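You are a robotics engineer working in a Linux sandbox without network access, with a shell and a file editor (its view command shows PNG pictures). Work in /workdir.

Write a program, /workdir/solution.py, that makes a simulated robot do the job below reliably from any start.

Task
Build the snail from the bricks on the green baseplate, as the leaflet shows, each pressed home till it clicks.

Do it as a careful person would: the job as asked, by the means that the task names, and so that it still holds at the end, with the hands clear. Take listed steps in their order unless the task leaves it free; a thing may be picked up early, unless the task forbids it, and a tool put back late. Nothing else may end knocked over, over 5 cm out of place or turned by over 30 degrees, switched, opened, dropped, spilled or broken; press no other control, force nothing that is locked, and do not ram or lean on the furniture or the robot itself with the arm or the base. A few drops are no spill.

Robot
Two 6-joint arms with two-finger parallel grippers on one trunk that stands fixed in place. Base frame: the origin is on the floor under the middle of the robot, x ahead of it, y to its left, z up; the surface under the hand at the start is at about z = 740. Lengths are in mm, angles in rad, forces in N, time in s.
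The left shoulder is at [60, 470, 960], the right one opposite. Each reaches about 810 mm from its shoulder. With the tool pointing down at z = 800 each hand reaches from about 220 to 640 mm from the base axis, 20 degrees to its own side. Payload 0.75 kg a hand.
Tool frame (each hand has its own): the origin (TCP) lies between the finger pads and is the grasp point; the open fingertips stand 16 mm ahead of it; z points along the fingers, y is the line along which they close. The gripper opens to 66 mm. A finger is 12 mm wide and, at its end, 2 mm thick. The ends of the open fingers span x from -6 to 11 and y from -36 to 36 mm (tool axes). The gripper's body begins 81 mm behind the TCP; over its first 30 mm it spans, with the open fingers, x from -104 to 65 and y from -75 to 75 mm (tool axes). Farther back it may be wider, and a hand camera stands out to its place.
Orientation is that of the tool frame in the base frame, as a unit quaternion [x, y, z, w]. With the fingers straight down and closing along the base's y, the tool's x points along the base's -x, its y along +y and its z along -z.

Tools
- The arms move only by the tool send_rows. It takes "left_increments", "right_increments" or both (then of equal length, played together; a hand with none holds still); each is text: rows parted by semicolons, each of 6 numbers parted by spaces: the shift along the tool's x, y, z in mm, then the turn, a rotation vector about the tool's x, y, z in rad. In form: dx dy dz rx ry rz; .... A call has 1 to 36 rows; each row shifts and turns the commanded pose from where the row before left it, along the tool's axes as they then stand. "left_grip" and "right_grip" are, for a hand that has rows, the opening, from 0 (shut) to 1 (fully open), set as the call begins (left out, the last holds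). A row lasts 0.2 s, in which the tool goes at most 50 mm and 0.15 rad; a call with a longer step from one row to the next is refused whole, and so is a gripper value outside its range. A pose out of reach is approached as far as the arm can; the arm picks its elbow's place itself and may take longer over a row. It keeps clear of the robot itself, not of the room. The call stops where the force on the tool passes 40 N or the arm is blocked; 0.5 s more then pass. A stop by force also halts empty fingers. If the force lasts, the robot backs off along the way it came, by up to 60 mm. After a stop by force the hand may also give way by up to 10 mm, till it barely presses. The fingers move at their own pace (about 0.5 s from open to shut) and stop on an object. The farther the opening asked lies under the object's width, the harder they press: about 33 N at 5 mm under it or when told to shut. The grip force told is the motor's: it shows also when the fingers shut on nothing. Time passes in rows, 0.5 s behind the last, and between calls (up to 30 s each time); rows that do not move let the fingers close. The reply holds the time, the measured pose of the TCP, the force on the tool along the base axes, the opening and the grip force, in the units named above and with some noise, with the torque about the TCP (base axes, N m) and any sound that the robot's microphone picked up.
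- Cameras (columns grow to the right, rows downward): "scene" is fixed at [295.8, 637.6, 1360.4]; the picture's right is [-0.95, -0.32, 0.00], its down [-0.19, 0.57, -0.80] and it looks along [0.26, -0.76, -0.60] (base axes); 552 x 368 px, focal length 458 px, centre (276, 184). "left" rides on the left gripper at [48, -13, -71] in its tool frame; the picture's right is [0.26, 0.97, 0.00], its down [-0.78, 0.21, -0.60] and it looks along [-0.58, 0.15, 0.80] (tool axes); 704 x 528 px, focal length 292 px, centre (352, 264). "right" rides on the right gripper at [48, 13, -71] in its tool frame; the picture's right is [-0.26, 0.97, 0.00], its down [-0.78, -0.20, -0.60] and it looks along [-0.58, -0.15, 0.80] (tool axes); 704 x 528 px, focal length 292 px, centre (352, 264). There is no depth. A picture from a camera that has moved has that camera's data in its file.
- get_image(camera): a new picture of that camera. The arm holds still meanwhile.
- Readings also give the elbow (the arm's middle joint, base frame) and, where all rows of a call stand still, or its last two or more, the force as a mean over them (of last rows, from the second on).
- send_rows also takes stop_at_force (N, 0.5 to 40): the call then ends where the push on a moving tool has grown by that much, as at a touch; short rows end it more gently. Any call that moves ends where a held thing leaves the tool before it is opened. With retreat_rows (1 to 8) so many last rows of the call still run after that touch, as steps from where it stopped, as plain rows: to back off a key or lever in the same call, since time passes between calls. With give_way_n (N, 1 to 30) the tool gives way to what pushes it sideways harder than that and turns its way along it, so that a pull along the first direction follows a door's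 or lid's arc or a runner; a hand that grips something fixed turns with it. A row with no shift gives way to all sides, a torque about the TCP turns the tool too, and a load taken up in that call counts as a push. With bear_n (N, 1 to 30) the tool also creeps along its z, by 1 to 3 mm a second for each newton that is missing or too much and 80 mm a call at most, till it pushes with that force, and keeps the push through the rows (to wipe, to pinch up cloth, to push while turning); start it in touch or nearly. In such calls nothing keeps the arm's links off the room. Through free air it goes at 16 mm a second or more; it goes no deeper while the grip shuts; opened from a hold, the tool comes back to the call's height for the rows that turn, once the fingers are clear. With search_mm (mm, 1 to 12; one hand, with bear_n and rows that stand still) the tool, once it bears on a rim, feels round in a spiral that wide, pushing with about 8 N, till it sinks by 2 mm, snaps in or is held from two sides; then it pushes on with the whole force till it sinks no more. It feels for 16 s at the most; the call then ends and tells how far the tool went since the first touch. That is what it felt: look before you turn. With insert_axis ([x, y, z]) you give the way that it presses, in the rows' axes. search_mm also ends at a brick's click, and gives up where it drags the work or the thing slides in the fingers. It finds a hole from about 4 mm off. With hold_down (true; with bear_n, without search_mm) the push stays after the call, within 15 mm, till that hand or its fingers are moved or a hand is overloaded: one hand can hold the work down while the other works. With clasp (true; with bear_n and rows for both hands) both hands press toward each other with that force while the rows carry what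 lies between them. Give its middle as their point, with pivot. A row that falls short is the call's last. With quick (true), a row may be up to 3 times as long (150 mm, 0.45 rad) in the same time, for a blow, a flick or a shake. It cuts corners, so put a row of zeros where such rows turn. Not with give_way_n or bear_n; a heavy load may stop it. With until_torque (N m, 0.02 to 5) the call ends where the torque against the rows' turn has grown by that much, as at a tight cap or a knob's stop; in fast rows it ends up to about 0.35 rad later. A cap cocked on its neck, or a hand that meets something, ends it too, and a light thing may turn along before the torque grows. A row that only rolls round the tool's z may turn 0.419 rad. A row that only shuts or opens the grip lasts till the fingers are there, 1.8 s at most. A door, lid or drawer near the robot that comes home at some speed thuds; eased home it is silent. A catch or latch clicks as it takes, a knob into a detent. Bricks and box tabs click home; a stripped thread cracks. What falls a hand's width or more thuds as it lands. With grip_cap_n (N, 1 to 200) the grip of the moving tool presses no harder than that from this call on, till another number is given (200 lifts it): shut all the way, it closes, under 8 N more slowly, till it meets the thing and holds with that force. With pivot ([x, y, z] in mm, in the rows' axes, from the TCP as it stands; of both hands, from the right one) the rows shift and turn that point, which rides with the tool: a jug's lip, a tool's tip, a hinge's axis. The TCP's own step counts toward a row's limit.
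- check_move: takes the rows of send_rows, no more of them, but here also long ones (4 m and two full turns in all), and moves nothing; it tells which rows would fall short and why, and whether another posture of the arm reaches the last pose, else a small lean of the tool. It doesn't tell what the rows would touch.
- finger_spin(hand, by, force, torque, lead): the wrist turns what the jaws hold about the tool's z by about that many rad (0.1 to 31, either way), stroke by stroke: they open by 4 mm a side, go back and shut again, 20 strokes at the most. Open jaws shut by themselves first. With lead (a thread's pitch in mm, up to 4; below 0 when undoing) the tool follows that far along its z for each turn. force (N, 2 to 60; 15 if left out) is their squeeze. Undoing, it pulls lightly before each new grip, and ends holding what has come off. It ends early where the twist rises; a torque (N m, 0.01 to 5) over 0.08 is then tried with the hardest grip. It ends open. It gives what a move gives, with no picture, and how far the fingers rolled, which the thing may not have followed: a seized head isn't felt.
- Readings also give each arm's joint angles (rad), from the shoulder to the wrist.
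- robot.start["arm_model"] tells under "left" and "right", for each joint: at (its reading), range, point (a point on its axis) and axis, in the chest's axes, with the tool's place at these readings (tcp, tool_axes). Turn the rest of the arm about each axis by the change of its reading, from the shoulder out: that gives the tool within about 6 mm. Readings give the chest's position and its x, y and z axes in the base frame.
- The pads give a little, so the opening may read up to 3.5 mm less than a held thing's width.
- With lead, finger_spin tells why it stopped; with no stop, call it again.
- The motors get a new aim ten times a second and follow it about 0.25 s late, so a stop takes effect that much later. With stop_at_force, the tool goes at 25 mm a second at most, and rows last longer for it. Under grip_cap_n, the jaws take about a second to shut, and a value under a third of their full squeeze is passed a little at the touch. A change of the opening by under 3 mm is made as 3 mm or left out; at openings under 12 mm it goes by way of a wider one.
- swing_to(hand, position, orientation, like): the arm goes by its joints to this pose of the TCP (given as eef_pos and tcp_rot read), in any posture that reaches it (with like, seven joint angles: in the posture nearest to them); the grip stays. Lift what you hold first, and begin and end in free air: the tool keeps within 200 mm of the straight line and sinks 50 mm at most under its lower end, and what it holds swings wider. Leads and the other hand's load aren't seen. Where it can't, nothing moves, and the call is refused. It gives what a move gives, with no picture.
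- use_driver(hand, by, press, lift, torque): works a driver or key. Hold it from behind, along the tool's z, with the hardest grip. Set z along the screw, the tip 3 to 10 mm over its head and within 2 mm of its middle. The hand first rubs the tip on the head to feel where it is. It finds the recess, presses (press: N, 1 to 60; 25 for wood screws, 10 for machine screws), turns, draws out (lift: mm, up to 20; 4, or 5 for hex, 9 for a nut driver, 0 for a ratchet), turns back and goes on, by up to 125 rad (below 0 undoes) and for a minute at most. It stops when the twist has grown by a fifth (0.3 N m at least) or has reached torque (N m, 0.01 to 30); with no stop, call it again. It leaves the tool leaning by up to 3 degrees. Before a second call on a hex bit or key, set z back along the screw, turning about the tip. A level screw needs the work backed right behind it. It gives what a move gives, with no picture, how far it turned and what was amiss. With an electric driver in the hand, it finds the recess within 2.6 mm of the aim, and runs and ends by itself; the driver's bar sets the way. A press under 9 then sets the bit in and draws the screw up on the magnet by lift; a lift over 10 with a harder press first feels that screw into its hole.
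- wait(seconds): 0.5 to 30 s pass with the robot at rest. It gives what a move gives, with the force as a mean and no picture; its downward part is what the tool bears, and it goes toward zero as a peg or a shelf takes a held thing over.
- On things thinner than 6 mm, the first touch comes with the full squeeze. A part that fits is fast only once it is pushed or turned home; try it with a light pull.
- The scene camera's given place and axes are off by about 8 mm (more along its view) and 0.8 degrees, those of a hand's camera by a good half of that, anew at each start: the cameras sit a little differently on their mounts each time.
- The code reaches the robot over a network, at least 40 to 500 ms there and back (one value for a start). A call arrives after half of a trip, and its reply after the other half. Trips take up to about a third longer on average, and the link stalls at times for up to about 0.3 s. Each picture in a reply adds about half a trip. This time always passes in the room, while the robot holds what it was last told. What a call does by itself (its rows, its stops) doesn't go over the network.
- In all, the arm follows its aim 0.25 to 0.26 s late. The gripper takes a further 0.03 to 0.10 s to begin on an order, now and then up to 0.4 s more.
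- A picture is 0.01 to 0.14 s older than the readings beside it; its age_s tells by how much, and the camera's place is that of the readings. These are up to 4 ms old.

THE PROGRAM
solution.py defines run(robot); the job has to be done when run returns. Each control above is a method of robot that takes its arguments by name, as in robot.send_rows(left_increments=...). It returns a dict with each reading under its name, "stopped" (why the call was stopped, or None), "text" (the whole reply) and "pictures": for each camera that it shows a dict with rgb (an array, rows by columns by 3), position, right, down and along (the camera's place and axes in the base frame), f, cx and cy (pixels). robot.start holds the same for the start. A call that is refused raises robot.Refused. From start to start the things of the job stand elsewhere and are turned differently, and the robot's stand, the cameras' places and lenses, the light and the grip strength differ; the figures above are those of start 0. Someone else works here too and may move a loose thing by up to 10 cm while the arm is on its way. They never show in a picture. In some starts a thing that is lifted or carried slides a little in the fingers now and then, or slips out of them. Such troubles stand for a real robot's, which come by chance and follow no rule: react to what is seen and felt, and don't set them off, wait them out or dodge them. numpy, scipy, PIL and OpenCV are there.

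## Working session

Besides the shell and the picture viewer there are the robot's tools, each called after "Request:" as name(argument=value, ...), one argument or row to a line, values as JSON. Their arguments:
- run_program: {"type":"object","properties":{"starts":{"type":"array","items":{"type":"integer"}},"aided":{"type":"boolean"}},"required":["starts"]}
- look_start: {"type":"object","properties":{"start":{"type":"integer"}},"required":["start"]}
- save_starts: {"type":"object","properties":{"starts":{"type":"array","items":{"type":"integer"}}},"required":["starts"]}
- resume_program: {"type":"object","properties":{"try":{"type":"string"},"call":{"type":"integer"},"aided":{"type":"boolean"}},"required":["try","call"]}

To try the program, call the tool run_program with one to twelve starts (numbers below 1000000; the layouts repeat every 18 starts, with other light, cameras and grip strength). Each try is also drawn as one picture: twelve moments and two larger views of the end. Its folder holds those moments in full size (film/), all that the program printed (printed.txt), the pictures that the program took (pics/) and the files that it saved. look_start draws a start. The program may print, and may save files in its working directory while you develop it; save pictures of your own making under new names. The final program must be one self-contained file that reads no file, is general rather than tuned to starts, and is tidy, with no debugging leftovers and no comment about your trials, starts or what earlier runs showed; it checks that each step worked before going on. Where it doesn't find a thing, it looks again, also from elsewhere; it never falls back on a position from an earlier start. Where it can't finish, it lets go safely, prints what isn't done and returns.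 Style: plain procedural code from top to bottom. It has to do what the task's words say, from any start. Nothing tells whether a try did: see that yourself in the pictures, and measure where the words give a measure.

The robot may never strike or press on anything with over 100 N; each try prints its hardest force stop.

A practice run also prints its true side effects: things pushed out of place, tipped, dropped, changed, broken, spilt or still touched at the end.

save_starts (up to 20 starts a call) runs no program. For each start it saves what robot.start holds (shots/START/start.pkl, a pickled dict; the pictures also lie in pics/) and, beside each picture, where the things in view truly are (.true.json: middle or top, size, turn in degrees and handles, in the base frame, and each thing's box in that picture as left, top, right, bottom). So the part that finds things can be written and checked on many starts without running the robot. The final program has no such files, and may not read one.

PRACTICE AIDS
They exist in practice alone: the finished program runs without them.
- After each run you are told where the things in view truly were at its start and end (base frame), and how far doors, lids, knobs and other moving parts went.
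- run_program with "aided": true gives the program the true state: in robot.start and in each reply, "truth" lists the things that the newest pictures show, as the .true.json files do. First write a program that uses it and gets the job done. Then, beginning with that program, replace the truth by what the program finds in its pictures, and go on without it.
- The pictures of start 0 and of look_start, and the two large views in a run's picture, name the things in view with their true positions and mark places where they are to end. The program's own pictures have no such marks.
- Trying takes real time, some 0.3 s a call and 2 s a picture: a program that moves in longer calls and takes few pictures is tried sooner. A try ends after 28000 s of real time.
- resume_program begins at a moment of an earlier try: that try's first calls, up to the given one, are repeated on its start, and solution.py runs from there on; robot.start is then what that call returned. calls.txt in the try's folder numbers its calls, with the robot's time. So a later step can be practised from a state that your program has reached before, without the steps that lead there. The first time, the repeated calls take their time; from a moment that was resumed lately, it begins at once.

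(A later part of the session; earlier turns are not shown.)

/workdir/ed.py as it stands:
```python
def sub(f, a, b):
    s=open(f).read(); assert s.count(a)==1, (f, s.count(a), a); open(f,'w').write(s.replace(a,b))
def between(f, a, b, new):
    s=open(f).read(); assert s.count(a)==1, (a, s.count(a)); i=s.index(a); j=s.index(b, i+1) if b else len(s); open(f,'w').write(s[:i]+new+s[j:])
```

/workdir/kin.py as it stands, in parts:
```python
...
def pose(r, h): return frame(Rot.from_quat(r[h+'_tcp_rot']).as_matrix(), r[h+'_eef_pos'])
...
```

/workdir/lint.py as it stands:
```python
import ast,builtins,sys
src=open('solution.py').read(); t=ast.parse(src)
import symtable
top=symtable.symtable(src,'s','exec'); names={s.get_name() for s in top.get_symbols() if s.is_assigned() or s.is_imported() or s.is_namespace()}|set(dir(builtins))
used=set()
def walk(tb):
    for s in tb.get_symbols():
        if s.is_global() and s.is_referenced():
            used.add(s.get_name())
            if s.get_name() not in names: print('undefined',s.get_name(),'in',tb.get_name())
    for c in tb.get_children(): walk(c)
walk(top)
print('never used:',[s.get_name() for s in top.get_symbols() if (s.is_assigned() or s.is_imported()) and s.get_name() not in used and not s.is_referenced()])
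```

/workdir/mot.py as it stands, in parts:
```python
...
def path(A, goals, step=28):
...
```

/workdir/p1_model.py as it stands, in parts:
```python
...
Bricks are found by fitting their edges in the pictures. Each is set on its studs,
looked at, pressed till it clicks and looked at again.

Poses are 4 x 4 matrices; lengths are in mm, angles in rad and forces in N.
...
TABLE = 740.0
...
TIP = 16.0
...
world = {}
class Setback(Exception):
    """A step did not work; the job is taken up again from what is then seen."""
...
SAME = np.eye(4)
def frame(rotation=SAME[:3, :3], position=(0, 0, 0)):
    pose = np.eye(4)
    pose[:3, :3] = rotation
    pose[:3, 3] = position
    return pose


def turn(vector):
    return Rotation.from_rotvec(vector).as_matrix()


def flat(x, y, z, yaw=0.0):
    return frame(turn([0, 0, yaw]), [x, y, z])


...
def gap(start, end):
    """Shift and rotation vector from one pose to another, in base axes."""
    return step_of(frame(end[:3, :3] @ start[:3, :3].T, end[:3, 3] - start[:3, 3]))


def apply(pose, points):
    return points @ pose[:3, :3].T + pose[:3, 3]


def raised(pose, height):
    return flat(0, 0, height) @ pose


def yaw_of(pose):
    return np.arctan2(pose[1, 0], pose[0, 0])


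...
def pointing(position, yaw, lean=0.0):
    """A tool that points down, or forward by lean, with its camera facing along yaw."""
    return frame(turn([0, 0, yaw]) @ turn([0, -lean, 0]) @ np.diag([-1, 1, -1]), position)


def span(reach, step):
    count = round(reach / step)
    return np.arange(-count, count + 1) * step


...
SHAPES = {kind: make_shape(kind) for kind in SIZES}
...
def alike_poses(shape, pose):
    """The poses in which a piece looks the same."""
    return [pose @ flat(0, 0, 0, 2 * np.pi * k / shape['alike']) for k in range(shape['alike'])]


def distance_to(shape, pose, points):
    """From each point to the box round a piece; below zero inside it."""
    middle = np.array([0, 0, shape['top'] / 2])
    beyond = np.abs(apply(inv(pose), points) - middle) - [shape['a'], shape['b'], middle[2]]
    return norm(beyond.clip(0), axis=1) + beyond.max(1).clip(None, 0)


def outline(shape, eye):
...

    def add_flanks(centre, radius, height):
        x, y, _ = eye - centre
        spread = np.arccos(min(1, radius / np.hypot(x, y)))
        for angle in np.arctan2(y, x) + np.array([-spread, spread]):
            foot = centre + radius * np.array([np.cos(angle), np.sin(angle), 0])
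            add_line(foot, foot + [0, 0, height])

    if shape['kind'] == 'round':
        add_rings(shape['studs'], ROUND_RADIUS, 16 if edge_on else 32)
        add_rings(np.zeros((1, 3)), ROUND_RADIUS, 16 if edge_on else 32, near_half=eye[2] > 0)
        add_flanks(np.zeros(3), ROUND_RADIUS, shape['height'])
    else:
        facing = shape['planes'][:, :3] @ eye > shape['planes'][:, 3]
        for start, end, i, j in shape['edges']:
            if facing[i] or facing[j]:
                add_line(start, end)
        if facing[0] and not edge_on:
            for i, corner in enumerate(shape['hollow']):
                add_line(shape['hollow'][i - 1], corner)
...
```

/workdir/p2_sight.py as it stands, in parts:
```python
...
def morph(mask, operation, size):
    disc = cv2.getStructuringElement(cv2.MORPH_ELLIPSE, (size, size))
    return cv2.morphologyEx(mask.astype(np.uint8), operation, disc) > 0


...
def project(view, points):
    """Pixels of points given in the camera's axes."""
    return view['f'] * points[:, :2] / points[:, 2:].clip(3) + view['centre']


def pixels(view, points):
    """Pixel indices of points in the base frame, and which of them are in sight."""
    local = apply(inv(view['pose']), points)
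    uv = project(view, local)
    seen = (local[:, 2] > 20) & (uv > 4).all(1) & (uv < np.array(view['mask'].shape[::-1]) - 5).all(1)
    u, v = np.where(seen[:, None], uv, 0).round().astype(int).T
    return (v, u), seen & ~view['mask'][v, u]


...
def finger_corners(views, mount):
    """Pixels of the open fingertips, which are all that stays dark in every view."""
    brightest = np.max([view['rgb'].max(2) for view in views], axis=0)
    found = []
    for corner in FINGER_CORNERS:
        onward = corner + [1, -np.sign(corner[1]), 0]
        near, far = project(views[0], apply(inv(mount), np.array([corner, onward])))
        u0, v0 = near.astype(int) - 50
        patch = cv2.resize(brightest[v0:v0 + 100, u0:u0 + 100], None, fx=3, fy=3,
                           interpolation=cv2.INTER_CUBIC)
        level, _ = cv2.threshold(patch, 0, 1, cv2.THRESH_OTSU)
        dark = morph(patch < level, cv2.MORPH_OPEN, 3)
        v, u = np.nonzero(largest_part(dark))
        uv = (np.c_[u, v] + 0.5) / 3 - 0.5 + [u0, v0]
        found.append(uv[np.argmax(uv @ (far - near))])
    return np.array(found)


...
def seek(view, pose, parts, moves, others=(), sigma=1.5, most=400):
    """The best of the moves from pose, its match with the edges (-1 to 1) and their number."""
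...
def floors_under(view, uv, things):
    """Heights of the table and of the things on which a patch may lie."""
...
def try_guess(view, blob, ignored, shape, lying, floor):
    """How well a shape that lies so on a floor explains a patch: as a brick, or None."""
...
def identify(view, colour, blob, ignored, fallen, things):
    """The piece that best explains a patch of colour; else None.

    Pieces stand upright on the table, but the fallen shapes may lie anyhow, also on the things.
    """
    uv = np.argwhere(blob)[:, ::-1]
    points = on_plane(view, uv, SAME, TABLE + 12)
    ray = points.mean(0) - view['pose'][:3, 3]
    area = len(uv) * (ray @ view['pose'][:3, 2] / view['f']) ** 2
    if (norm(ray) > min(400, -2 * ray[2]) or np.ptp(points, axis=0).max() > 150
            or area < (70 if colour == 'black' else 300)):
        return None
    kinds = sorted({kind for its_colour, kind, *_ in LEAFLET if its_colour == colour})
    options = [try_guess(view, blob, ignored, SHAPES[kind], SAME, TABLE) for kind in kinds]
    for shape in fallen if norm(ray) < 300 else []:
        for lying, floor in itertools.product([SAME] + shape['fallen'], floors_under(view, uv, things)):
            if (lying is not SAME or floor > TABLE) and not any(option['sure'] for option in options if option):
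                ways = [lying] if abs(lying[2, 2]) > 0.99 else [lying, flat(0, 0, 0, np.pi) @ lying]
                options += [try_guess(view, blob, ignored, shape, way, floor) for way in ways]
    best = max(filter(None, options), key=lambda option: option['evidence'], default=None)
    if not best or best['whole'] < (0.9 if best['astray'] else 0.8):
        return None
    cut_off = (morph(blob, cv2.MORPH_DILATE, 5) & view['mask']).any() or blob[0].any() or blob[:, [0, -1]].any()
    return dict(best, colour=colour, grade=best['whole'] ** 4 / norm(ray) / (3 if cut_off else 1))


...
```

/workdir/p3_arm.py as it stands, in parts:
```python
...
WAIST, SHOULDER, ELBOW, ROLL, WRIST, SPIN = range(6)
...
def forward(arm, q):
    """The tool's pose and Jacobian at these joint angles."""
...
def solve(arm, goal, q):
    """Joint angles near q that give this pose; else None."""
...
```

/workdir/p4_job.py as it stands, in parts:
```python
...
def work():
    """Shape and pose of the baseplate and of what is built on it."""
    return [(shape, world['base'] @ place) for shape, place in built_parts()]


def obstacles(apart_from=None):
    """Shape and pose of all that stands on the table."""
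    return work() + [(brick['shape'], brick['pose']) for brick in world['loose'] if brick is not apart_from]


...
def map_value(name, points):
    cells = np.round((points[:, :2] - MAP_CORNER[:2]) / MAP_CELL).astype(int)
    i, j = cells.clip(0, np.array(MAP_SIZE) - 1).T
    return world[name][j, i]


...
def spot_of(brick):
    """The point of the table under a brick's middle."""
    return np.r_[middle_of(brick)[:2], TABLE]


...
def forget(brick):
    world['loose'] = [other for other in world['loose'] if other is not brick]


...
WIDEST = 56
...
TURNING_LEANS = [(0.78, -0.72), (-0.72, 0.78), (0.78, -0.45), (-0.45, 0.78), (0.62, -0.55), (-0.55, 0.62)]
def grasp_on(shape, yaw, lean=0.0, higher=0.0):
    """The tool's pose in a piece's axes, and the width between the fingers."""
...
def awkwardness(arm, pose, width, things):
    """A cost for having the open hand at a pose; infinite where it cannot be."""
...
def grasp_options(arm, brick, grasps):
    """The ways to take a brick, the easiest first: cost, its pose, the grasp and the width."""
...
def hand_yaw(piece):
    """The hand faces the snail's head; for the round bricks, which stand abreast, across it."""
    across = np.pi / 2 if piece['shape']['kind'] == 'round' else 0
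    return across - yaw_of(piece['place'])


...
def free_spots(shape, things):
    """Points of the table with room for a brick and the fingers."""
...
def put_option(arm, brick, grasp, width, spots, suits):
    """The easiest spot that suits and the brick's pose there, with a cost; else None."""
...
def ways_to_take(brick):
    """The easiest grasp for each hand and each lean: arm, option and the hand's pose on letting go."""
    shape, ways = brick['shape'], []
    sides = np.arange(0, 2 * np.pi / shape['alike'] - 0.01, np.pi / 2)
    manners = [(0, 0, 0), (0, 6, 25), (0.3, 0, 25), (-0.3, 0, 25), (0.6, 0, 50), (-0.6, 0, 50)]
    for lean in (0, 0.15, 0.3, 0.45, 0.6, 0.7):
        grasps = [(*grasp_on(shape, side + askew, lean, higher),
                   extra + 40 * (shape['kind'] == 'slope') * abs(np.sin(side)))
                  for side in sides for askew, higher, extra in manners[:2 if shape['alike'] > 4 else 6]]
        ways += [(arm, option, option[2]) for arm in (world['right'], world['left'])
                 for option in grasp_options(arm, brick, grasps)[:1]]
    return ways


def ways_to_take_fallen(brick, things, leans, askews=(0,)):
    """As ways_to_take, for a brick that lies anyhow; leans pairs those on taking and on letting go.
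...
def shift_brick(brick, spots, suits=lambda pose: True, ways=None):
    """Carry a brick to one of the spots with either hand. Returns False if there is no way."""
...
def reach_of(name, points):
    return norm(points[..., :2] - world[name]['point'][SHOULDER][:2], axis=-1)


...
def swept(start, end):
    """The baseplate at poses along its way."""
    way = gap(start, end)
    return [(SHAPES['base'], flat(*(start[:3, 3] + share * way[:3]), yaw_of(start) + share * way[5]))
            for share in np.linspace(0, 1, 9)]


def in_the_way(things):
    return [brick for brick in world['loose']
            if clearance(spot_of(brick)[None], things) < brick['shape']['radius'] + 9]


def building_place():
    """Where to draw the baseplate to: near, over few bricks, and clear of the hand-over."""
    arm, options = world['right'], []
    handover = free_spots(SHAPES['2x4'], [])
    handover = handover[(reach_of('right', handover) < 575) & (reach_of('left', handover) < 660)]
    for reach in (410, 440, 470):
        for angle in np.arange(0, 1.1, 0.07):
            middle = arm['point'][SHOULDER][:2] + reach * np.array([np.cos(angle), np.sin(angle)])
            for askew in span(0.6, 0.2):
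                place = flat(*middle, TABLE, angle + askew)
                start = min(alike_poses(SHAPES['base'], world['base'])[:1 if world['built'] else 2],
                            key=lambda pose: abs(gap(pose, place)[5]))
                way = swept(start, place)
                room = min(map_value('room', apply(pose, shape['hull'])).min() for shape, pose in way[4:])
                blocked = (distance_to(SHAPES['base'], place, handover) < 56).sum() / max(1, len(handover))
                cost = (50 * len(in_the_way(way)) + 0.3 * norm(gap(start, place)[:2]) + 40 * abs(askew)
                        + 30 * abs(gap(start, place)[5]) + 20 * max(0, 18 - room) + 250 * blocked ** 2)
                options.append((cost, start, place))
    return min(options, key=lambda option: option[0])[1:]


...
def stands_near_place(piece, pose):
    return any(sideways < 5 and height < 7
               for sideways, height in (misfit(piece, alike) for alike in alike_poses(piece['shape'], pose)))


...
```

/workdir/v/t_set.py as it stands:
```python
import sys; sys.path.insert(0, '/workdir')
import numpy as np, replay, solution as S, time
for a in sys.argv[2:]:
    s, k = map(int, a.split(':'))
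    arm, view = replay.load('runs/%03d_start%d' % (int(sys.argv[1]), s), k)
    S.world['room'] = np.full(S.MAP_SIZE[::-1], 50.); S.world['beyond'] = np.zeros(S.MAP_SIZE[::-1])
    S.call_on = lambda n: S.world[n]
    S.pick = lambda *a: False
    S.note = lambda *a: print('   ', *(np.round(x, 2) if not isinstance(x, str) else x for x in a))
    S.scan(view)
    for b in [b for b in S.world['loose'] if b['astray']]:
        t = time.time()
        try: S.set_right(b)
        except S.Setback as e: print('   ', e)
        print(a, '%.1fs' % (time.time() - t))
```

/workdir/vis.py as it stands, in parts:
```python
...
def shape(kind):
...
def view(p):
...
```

View /workdir/v/a.jpg

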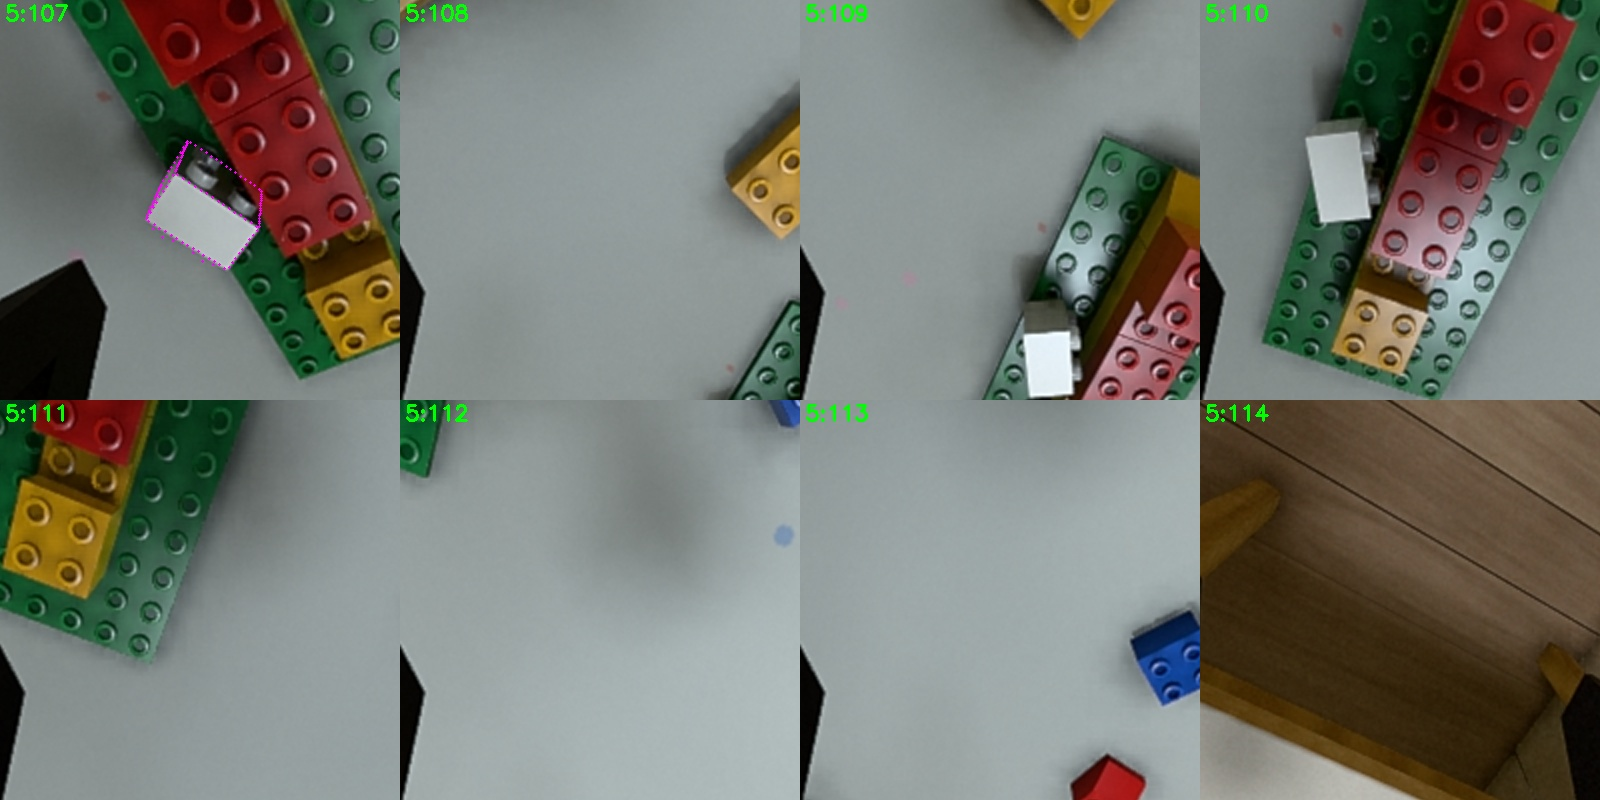

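```bash
cd /workdir && cat > v/e15.py <<'EOF'
import sys; sys.path.insert(0, '/workdir')
from ed import *
f = 'p4_job.py'
between(f, 'def set_right(brick):', "# ---------------------------------------------------------------- the baseplate's place", '''def reach_of(name, points):
    return norm(points[..., :2] - world[name]['point'][SHOULDER][:2], axis=-1)


def make_room(brick, within):
    """Carry off the nearest of a brick's neighbours that can be taken. Returns False if none can."""
    point = spot_of(brick)
    for other in sorted(world['loose'], key=lambda other: norm(spot_of(other) - point)):
        if other is not brick and norm(spot_of(other) - point) < within:
            spots = free_spots(other['shape'], obstacles(apart_from=other))
            away = (norm(spots - point, axis=1) > 110) & (reach_of('left', spots) > 730)
            if shift_brick(other, spots[away]):
                return True
    return False


def set_right(brick):
    """Do one step toward having a fallen brick upright on the table."""
    things = obstacles(apart_from=brick)
    spots = free_spots(brick['shape'], things)

    def can_be_turned(pose):
        return ways_to_take_fallen(dict(brick, pose=pose, floor=TABLE), things, TURNING_LEANS[:2])

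    if brick['pose'][2, 2] < 0.8 and (
            shift_brick(brick, spots, ways=ways_to_take_fallen(brick, things, TURNING_LEANS))
            or shift_brick(brick, spots, can_be_turned)):
        return
    if not (shift_brick(brick, spots[norm(spots - spot_of(brick), axis=1) > 70])
            or make_room(brick, 90)):
        forget(brick)
        raise Setback('a fallen brick cannot be reached')


def bring_in(brick, piece):
    """Do one step toward having a brick where the right hand can build with it."""
    things, point = obstacles(apart_from=brick), brick['pose'][:3, 3]
    grasp, width = grasp_on(brick['shape'], hand_yaw(piece))

    def suits(pose):
        return any(awkwardness(world['right'], alike @ grasp, width, things) < 35
                   for alike in alike_poses(brick['shape'], pose))

    spots = free_spots(brick['shape'], things)
    reach = reach_of('right', spots)
    if not (shift_brick(brick, spots[reach < 575], suits)
            or shift_brick(brick, spots[reach < min(660, reach_of('right', point) - 40)])
            or make_room(brick, np.inf)):
        raise Setback('the brick cannot be reached')


''')
EOF
python v/e15.py && ./make.sh dev && python v/t_set.py 34 10:23; python lint.py; awk 'length > 105 {print FILENAME": "FNR": "length}' p1_model.py p2_sight.py p3_arm.py p4_job.py | wc -l
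```

```text
2086 solution.py
    shift right white 2x2 [ 413.83 -232.36  739.8 ] to [ 444. -332.  740.] up 1.0 1.0
10:23 0.8s
never used: ['make_shape']
17
```

```bash
cd /workdir && awk 'length > 100 && $0 !~ /^ *note/ {print FILENAME":"FNR": "$0}' p1_model.py p2_sight.py p3_arm.py p4_job.py
```

```text
p1_model.py:175:     for tilt, yaw in itertools.product((0.35, 0.75, 2.4, 2.8), np.arange(0, 6.2 / alike, np.pi / 2)):
p2_sight.py:37:     seen = (local[:, 2] > 20) & (uv > 4).all(1) & (uv < np.array(view['mask'].shape[::-1]) - 5).all(1)
p2_sight.py:101:     count, labels, stats, _ = cv2.connectedComponentsWithStats(mask.astype(np.uint8), connectivity=4)
p2_sight.py:118:     gold = morph(morph(vivid & (hue > 33) & (saturation > 0.66), cv2.MORPH_OPEN, 3), cv2.MORPH_DILATE, 25)
p2_sight.py:325:         tries.append(seek(view, flat(*foot) @ spin, parts, spin.T @ shifts @ spin, sigma=sigma, most=200))
p2_sight.py:346:     reach = (np.ptp(points, axis=0) / 2 - shape['b']).clip(16 if floor > TABLE else 8, 26 if astray else None)
p2_sight.py:377:         for lying, floor in itertools.product([SAME] + shape['fallen'], floors_under(view, uv, things)):
p2_sight.py:378:             if (lying is not SAME or floor > TABLE) and not any(option['sure'] for option in options if option):
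p2_sight.py:384:     cut_off = (morph(blob, cv2.MORPH_DILATE, 5) & view['mask']).any() or blob[0].any() or blob[:, [0, -1]].any()
p2_sight.py:394:     mask = morph(surface[colour] & ~ignored, cv2.MORPH_CLOSE, 13 if colour in ('black', 'white') else 5)
p3_arm.py:130:         text = '; '.join(' '.join('%.5f' % value for value in row) for row in rows[first:first + 36])
p3_arm.py:157:         turning = np.abs(change[[WAIST, ROLL, SPIN]]).sum() + abs(change[[SHOULDER, ELBOW, WRIST]].sum())
p3_arm.py:161:             straight = solve(arm, frame(forward(arm, q)[0][:3, :3], here + share * (there - here)), q)
p4_job.py:19:     return work() + [(brick['shape'], brick['pose']) for brick in world['loose'] if brick is not apart_from]
p4_job.py:68:         ignored = morph(snail == number if fallen else snail > 0, cv2.MORPH_DILATE, 7 if fallen else 15)
p4_job.py:132:         if distance_to(shape, frame(pose[:3, :3], [*pose[:2, 3], TABLE]), line).min() < 85 + 150 * leaning:
p4_job.py:256: TURNING_LEANS = [(0.78, -0.72), (-0.72, 0.78), (0.78, -0.45), (-0.45, 0.78), (0.62, -0.55), (-0.55, 0.62)]
p4_job.py:302:     options = grasp_options(world['right'], brick, [(*grasp_on(piece['shape'], hand_yaw(piece)), 0)])
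p4_job.py:430:     """The easiest grasp for each hand and each lean: arm, option and the hand's pose on letting go."""
p4_job.py:437:                   for side in sides for askew, higher, extra in manners[:2 if shape['alike'] > 4 else 6]]
p4_job.py:458:         hand = pointing([*middle[:2], max(middle[2], lowest)], side + askew, lean) @ flat(0, 0, 6 - TIP)
p4_job.py:464:         if width < WIDEST and (lean == release_lean or too_long or after[2, 2] > (-0.5 if pose[2, 2] < -0.85 else 0.5)):
p4_job.py:484:             target = put_option(arm, brick, release, option[3], spots, lambda foot: suits(foot @ lying))
p4_job.py:504:     """Carry off the nearest of a brick's neighbours that can be taken. Returns False if none can."""
p4_job.py:564:     return [(SHAPES['base'], flat(*(start[:3, 3] + share * way[:3]), yaw_of(start) + share * way[5]))
p4_job.py:586:                 room = min(map_value('room', apply(pose, shape['hull'])).min() for shape, pose in way[4:])
p4_job.py:587:                 blocked = (distance_to(SHAPES['base'], place, handover) < 56).sum() / max(1, len(handover))
p4_job.py:588:                 cost = (50 * len(in_the_way(way)) + 0.3 * norm(gap(start, place)[:2]) + 40 * abs(askew)
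p4_job.py:589:                         + 30 * abs(gap(start, place)[5]) + 20 * max(0, 18 - room) + 250 * blocked ** 2)
p4_job.py:659:     """Measure how the brick sits in the fingers; it has slid only if the picture clearly says so."""
p4_job.py:706:                for sideways, height in (misfit(piece, alike) for alike in alike_poses(piece['shape'], pose)))
p4_job.py:853:         if presses < 4 and (sideways < 2.5 and height < 3 or sideways < 1.4 and height < (3.8 if presses else 5.5)):
```

```bash
cd /workdir && cat > v/e16.py <<'EOF'
import sys; sys.path.insert(0, '/workdir')
from ed import *
f = 'p1_model.py'
sub(f, '''looked at, pressed till it clicks and looked at again.
''', '''looked at, pressed till it clicks and looked at again. After a setback the program
looks about, stands up what has fallen and goes on from what it sees.
''')
sub(f, '''    for tilt, yaw in itertools.product((0.35, 0.75, 2.4, 2.8), np.arange(0, 6.2 / alike, np.pi / 2)):
        rotations.append(turn([0, tilt, 0]) @ turn([0, 0, yaw]))
''', '''    rotations += [turn([0, tilt, 0]) @ turn([0, 0, yaw]) for tilt in (0.35, 0.75, 2.4, 2.8)
                  for yaw in np.arange(0, 6.2 / alike, np.pi / 2)]
''')
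f = 'p2_sight.py'
sub(f, '''    uv = project(view, local)
    seen = (local[:, 2] > 20) & (uv > 4).all(1) & (uv < np.array(view['mask'].shape[::-1]) - 5).all(1)
''', '''    uv, size = project(view, local), np.array(view['mask'].shape[::-1])
    seen = (local[:, 2] > 20) & (uv > 4).all(1) & (uv < size - 5).all(1)
''')
sub(f, "cv2.connectedComponentsWithStats(mask.astype(np.uint8), connectivity=4)", "cv2.connectedComponentsWithStats(np.uint8(mask), connectivity=4)")
sub(f, '''    gold = morph(morph(vivid & (hue > 33) & (saturation > 0.66), cv2.MORPH_OPEN, 3), cv2.MORPH_DILATE, 25)
''', '''    gold = morph(vivid & (hue > 33) & (saturation > 0.66), cv2.MORPH_OPEN, 3)
    gold = morph(gold, cv2.MORPH_DILATE, 25)
''')
sub(f, '''        tries.append(seek(view, flat(*foot) @ spin, parts, spin.T @ shifts @ spin, sigma=sigma, most=200))
''', '''        moves = spin.T @ shifts @ spin
        tries.append(seek(view, flat(*foot) @ spin, parts, moves, sigma=sigma, most=200))
''')
sub(f, '''    reach = (np.ptp(points, axis=0) / 2 - shape['b']).clip(16 if floor > TABLE else 8, 26 if astray else None)
''', '''    reach = np.ptp(points, axis=0) / 2 - shape['b']
    reach = reach.clip(16 if floor > TABLE else 8, 26 if astray else None)
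''')
between(f, '''    for shape in fallen if norm(ray) < 300 else []:''', '''    best = max(filter(None''', '''    for shape in fallen if norm(ray) < 300 else []:
        floors = floors_under(view, uv, things)
        for lying, floor in list(itertools.product([SAME] + shape['fallen'], floors))[1:]:
            if not any(option['sure'] for option in options if option):
                ways = [lying] if abs(lying[2, 2]) > 0.99 else [lying, flat(0, 0, 0, np.pi) @ lying]
                options += [try_guess(view, blob, ignored, shape, way, floor) for way in ways]
''')
sub(f, '''    cut_off = (morph(blob, cv2.MORPH_DILATE, 5) & view['mask']).any() or blob[0].any() or blob[:, [0, -1]].any()
''', '''    cut_off = ((morph(blob, cv2.MORPH_DILATE, 5) & view['mask']).any()
               or blob[0].any() or blob[:, [0, -1]].any())
''')
sub(f, '''    found = []
    mask = morph(surface[colour] & ~ignored, cv2.MORPH_CLOSE, 13 if colour in ('black', 'white') else 5)
''', '''    found, gaps = [], 13 if colour in ('black', 'white') else 5
    mask = morph(surface[colour] & ~ignored, cv2.MORPH_CLOSE, gaps)
''')
f = 'p3_arm.py'
sub(f, '''        text = '; '.join(' '.join('%.5f' % value for value in row) for row in rows[first:first + 36])
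''', '''        text = '; '.join(' '.join('%.5f' % x for x in row) for row in rows[first:first + 36])
''')
sub(f, '''        turning = np.abs(change[[WAIST, ROLL, SPIN]]).sum() + abs(change[[SHOULDER, ELBOW, WRIST]].sum())
''', '''        turning = np.abs([*change[[WAIST, ROLL, SPIN]], sum(change[[SHOULDER, ELBOW, WRIST]])]).sum()
''')
sub(f, '''            straight = solve(arm, frame(forward(arm, q)[0][:3, :3], here + share * (there - here)), q)
''', '''            on_line = frame(forward(arm, q)[0][:3, :3], here + share * (there - here))
            straight = solve(arm, on_line, q)
''')
f = 'p4_job.py'
sub(f, '''    return work() + [(brick['shape'], brick['pose']) for brick in world['loose'] if brick is not apart_from]
''', '''    return work() + [(brick['shape'], brick['pose']) for brick in world['loose']
                     if brick is not apart_from]
''')
sub(f, '''        ignored = morph(snail == number if fallen else snail > 0, cv2.MORPH_DILATE, 7 if fallen else 15)
''', '''        ignored, margin = (snail == number, 7) if fallen else (snail > 0, 15)
        ignored = morph(ignored, cv2.MORPH_DILATE, margin)
''')
sub(f, '''        if distance_to(shape, frame(pose[:3, :3], [*pose[:2, 3], TABLE]), line).min() < 85 + 150 * leaning:
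''', '''        if distance_to(shape, raised(pose, TABLE - pose[2, 3]), line).min() < 85 + 150 * leaning:
''')
sub(f, '''(0.78, -0.45), (-0.45, 0.78), (0.62, -0.55), (-0.55, 0.62)]''', '''(0.78, -0.45), (-0.45, 0.78),
                 (0.62, -0.55), (-0.55, 0.62)]''')
sub(f, '''    options = grasp_options(world['right'], brick, [(*grasp_on(piece['shape'], hand_yaw(piece)), 0)])
''', '''    grasp, width = grasp_on(piece['shape'], hand_yaw(piece))
    options = grasp_options(world['right'], brick, [(grasp, width, 0)])
''')
sub(f, "The easiest grasp for each hand and each lean: arm, option and the hand's pose on letting go.", "The easiest grasp for each hand and lean: arm, option and the hand's pose on letting go.")
sub(f, '''    for lean in (0, 0.15, 0.3, 0.45, 0.6, 0.7):
        grasps = [''', '''    if shape['kind'] == 'round':
        manners = manners[:2]
    for lean in (0, 0.15, 0.3, 0.45, 0.6, 0.7):
        grasps = [''')
sub(f, "in manners[:2 if shape['alike'] > 4 else 6]]", "in manners]")
sub(f, '''        hand = pointing([*middle[:2], max(middle[2], lowest)], side + askew, lean) @ flat(0, 0, 6 - TIP)
''', '''        pads = [*middle[:2], max(middle[2], lowest)]
        hand = pointing(pads, side + askew, lean) @ flat(0, 0, 6 - TIP)
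''')
sub(f, '''        if width < WIDEST and (lean == release_lean or too_long or after[2, 2] > (-0.5 if pose[2, 2] < -0.85 else 0.5)):
''', '''        righted = after[2, 2] > (-0.5 if pose[2, 2] < -0.85 else 0.5)
        if width < WIDEST and (lean == release_lean or too_long or righted):
''')
sub(f, '''            target = put_option(arm, brick, release, option[3], spots, lambda foot: suits(foot @ lying))
''', '''            target = put_option(arm, brick, release, option[3], spots,
                                lambda foot: suits(foot @ lying))
''')
sub(f, "Carry off the nearest of a brick's neighbours that can be taken. Returns False if none can.", "Carry off a brick's nearest neighbour that can be taken. Returns False if none can.")
sub(f, '''    way = gap(start, end)
    return [(SHAPES['base'], flat(*(start[:3, 3] + share * way[:3]), yaw_of(start) + share * way[5]))
            for share in np.linspace(0, 1, 9)]
''', '''    return [(SHAPES['base'], flat(*(start[:3, 3] + way[:3]), yaw_of(start) + way[5]))
            for way in np.linspace(np.zeros(6), gap(start, end), 9)]
''')
between(f, '''    for reach in (410, 440, 470):''', '''    return min(options, key=lambda option: option[0])[1:]''', '''    for reach, angle, askew in itertools.product((410, 440, 470), np.arange(0, 1.1, 0.07), span(0.6, 0.2)):
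        middle = arm['point'][SHOULDER][:2] + reach * np.array([np.cos(angle), np.sin(angle)])
        place = flat(*middle, TABLE, angle + askew)
        start = min(alike_poses(SHAPES['base'], world['base'])[:1 if world['built'] else 2],
                    key=lambda pose: abs(gap(pose, place)[5]))
        way, change = swept(start, place), gap(start, place)
        room = min(map_value('room', apply(pose, shape['hull'])).min() for shape, pose in way[4:])
        blocked = (distance_to(SHAPES['base'], place, handover) < 56).sum() / max(1, len(handover))
        cost = (50 * len(in_the_way(way)) + 0.3 * norm(change[:2]) + 30 * abs(change[5])
                + 40 * abs(askew) + 20 * max(0, 18 - room) + 250 * blocked ** 2)
        options.append((cost, start, place))
''')
sub(f, '''    for reach, angle, askew in itertools.product((410, 440, 470), np.arange(0, 1.1, 0.07), span(0.6, 0.2)):
''', '''    reaches, angles = (410, 440, 470), np.arange(0, 1.1, 0.07)
    for reach, angle, askew in itertools.product(reaches, angles, span(0.6, 0.2)):
''')
sub(f, "Measure how the brick sits in the fingers; it has slid only if the picture clearly says so.", "Measure how the brick sits in the fingers; it has slid only if that is clearly seen.")
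sub(f, '''    return any(sideways < 5 and height < 7
               for sideways, height in (misfit(piece, alike) for alike in alike_poses(piece['shape'], pose)))
''', '''    misfits = [misfit(piece, alike) for alike in alike_poses(piece['shape'], pose)]
    return any(sideways < 5 and height < 7 for sideways, height in misfits)
''')
sub(f, '''        if presses < 4 and (sideways < 2.5 and height < 3 or sideways < 1.4 and height < (3.8 if presses else 5.5)):
''', '''        square = sideways < 1.4 and height < (3.8 if presses else 5.5)
        if presses < 4 and (square or sideways < 2.5 and height < 3):
''')
EOF
python v/e16.py && ./make.sh dev && python lint.py; awk 'length > 101 && $0 !~ /^ *note/ {print FILENAME":"FNR": "$0}' p1_model.py p2_sight.py p3_arm.py p4_job.py; python v/t_set.py 34 0:184 10:23; python v/t_fall.py 33 0:78 5:117 9:61 10:173; mkdir -p old/r035 && cp p[1-4]_*.py dbg.py old/r035/
```

```text
2101 solution.py
never used: ['make_shape']
    shift right blue plate [674.35 -93.23 755.72] to [515.51  12.84 756.96] up -0.03 -0.03
0:184 0.4s
    shift right white 2x2 [ 413.83 -232.36  739.8 ] to [ 444. -332.  740.] up 1.0 1.0
10:23 0.9s
0 78 1.9s yellow 2x2 [410. -92.] z758 up[ 0.  1. -0.] m0.74 ev34*
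5 117 0.5s red 2x2 [ 433. -284.] z756 up[-0.  1. -0.] m0.74 ev40*
9 61 5.7s yellow 2x4 [ 481. -500.] z774 up[1. 0. 0.] m0.73 ev60*
10 173 1.8s blue plate [ 468. -403.] z756 up[ 0.  1. -0.] m0.76 ev43*
```

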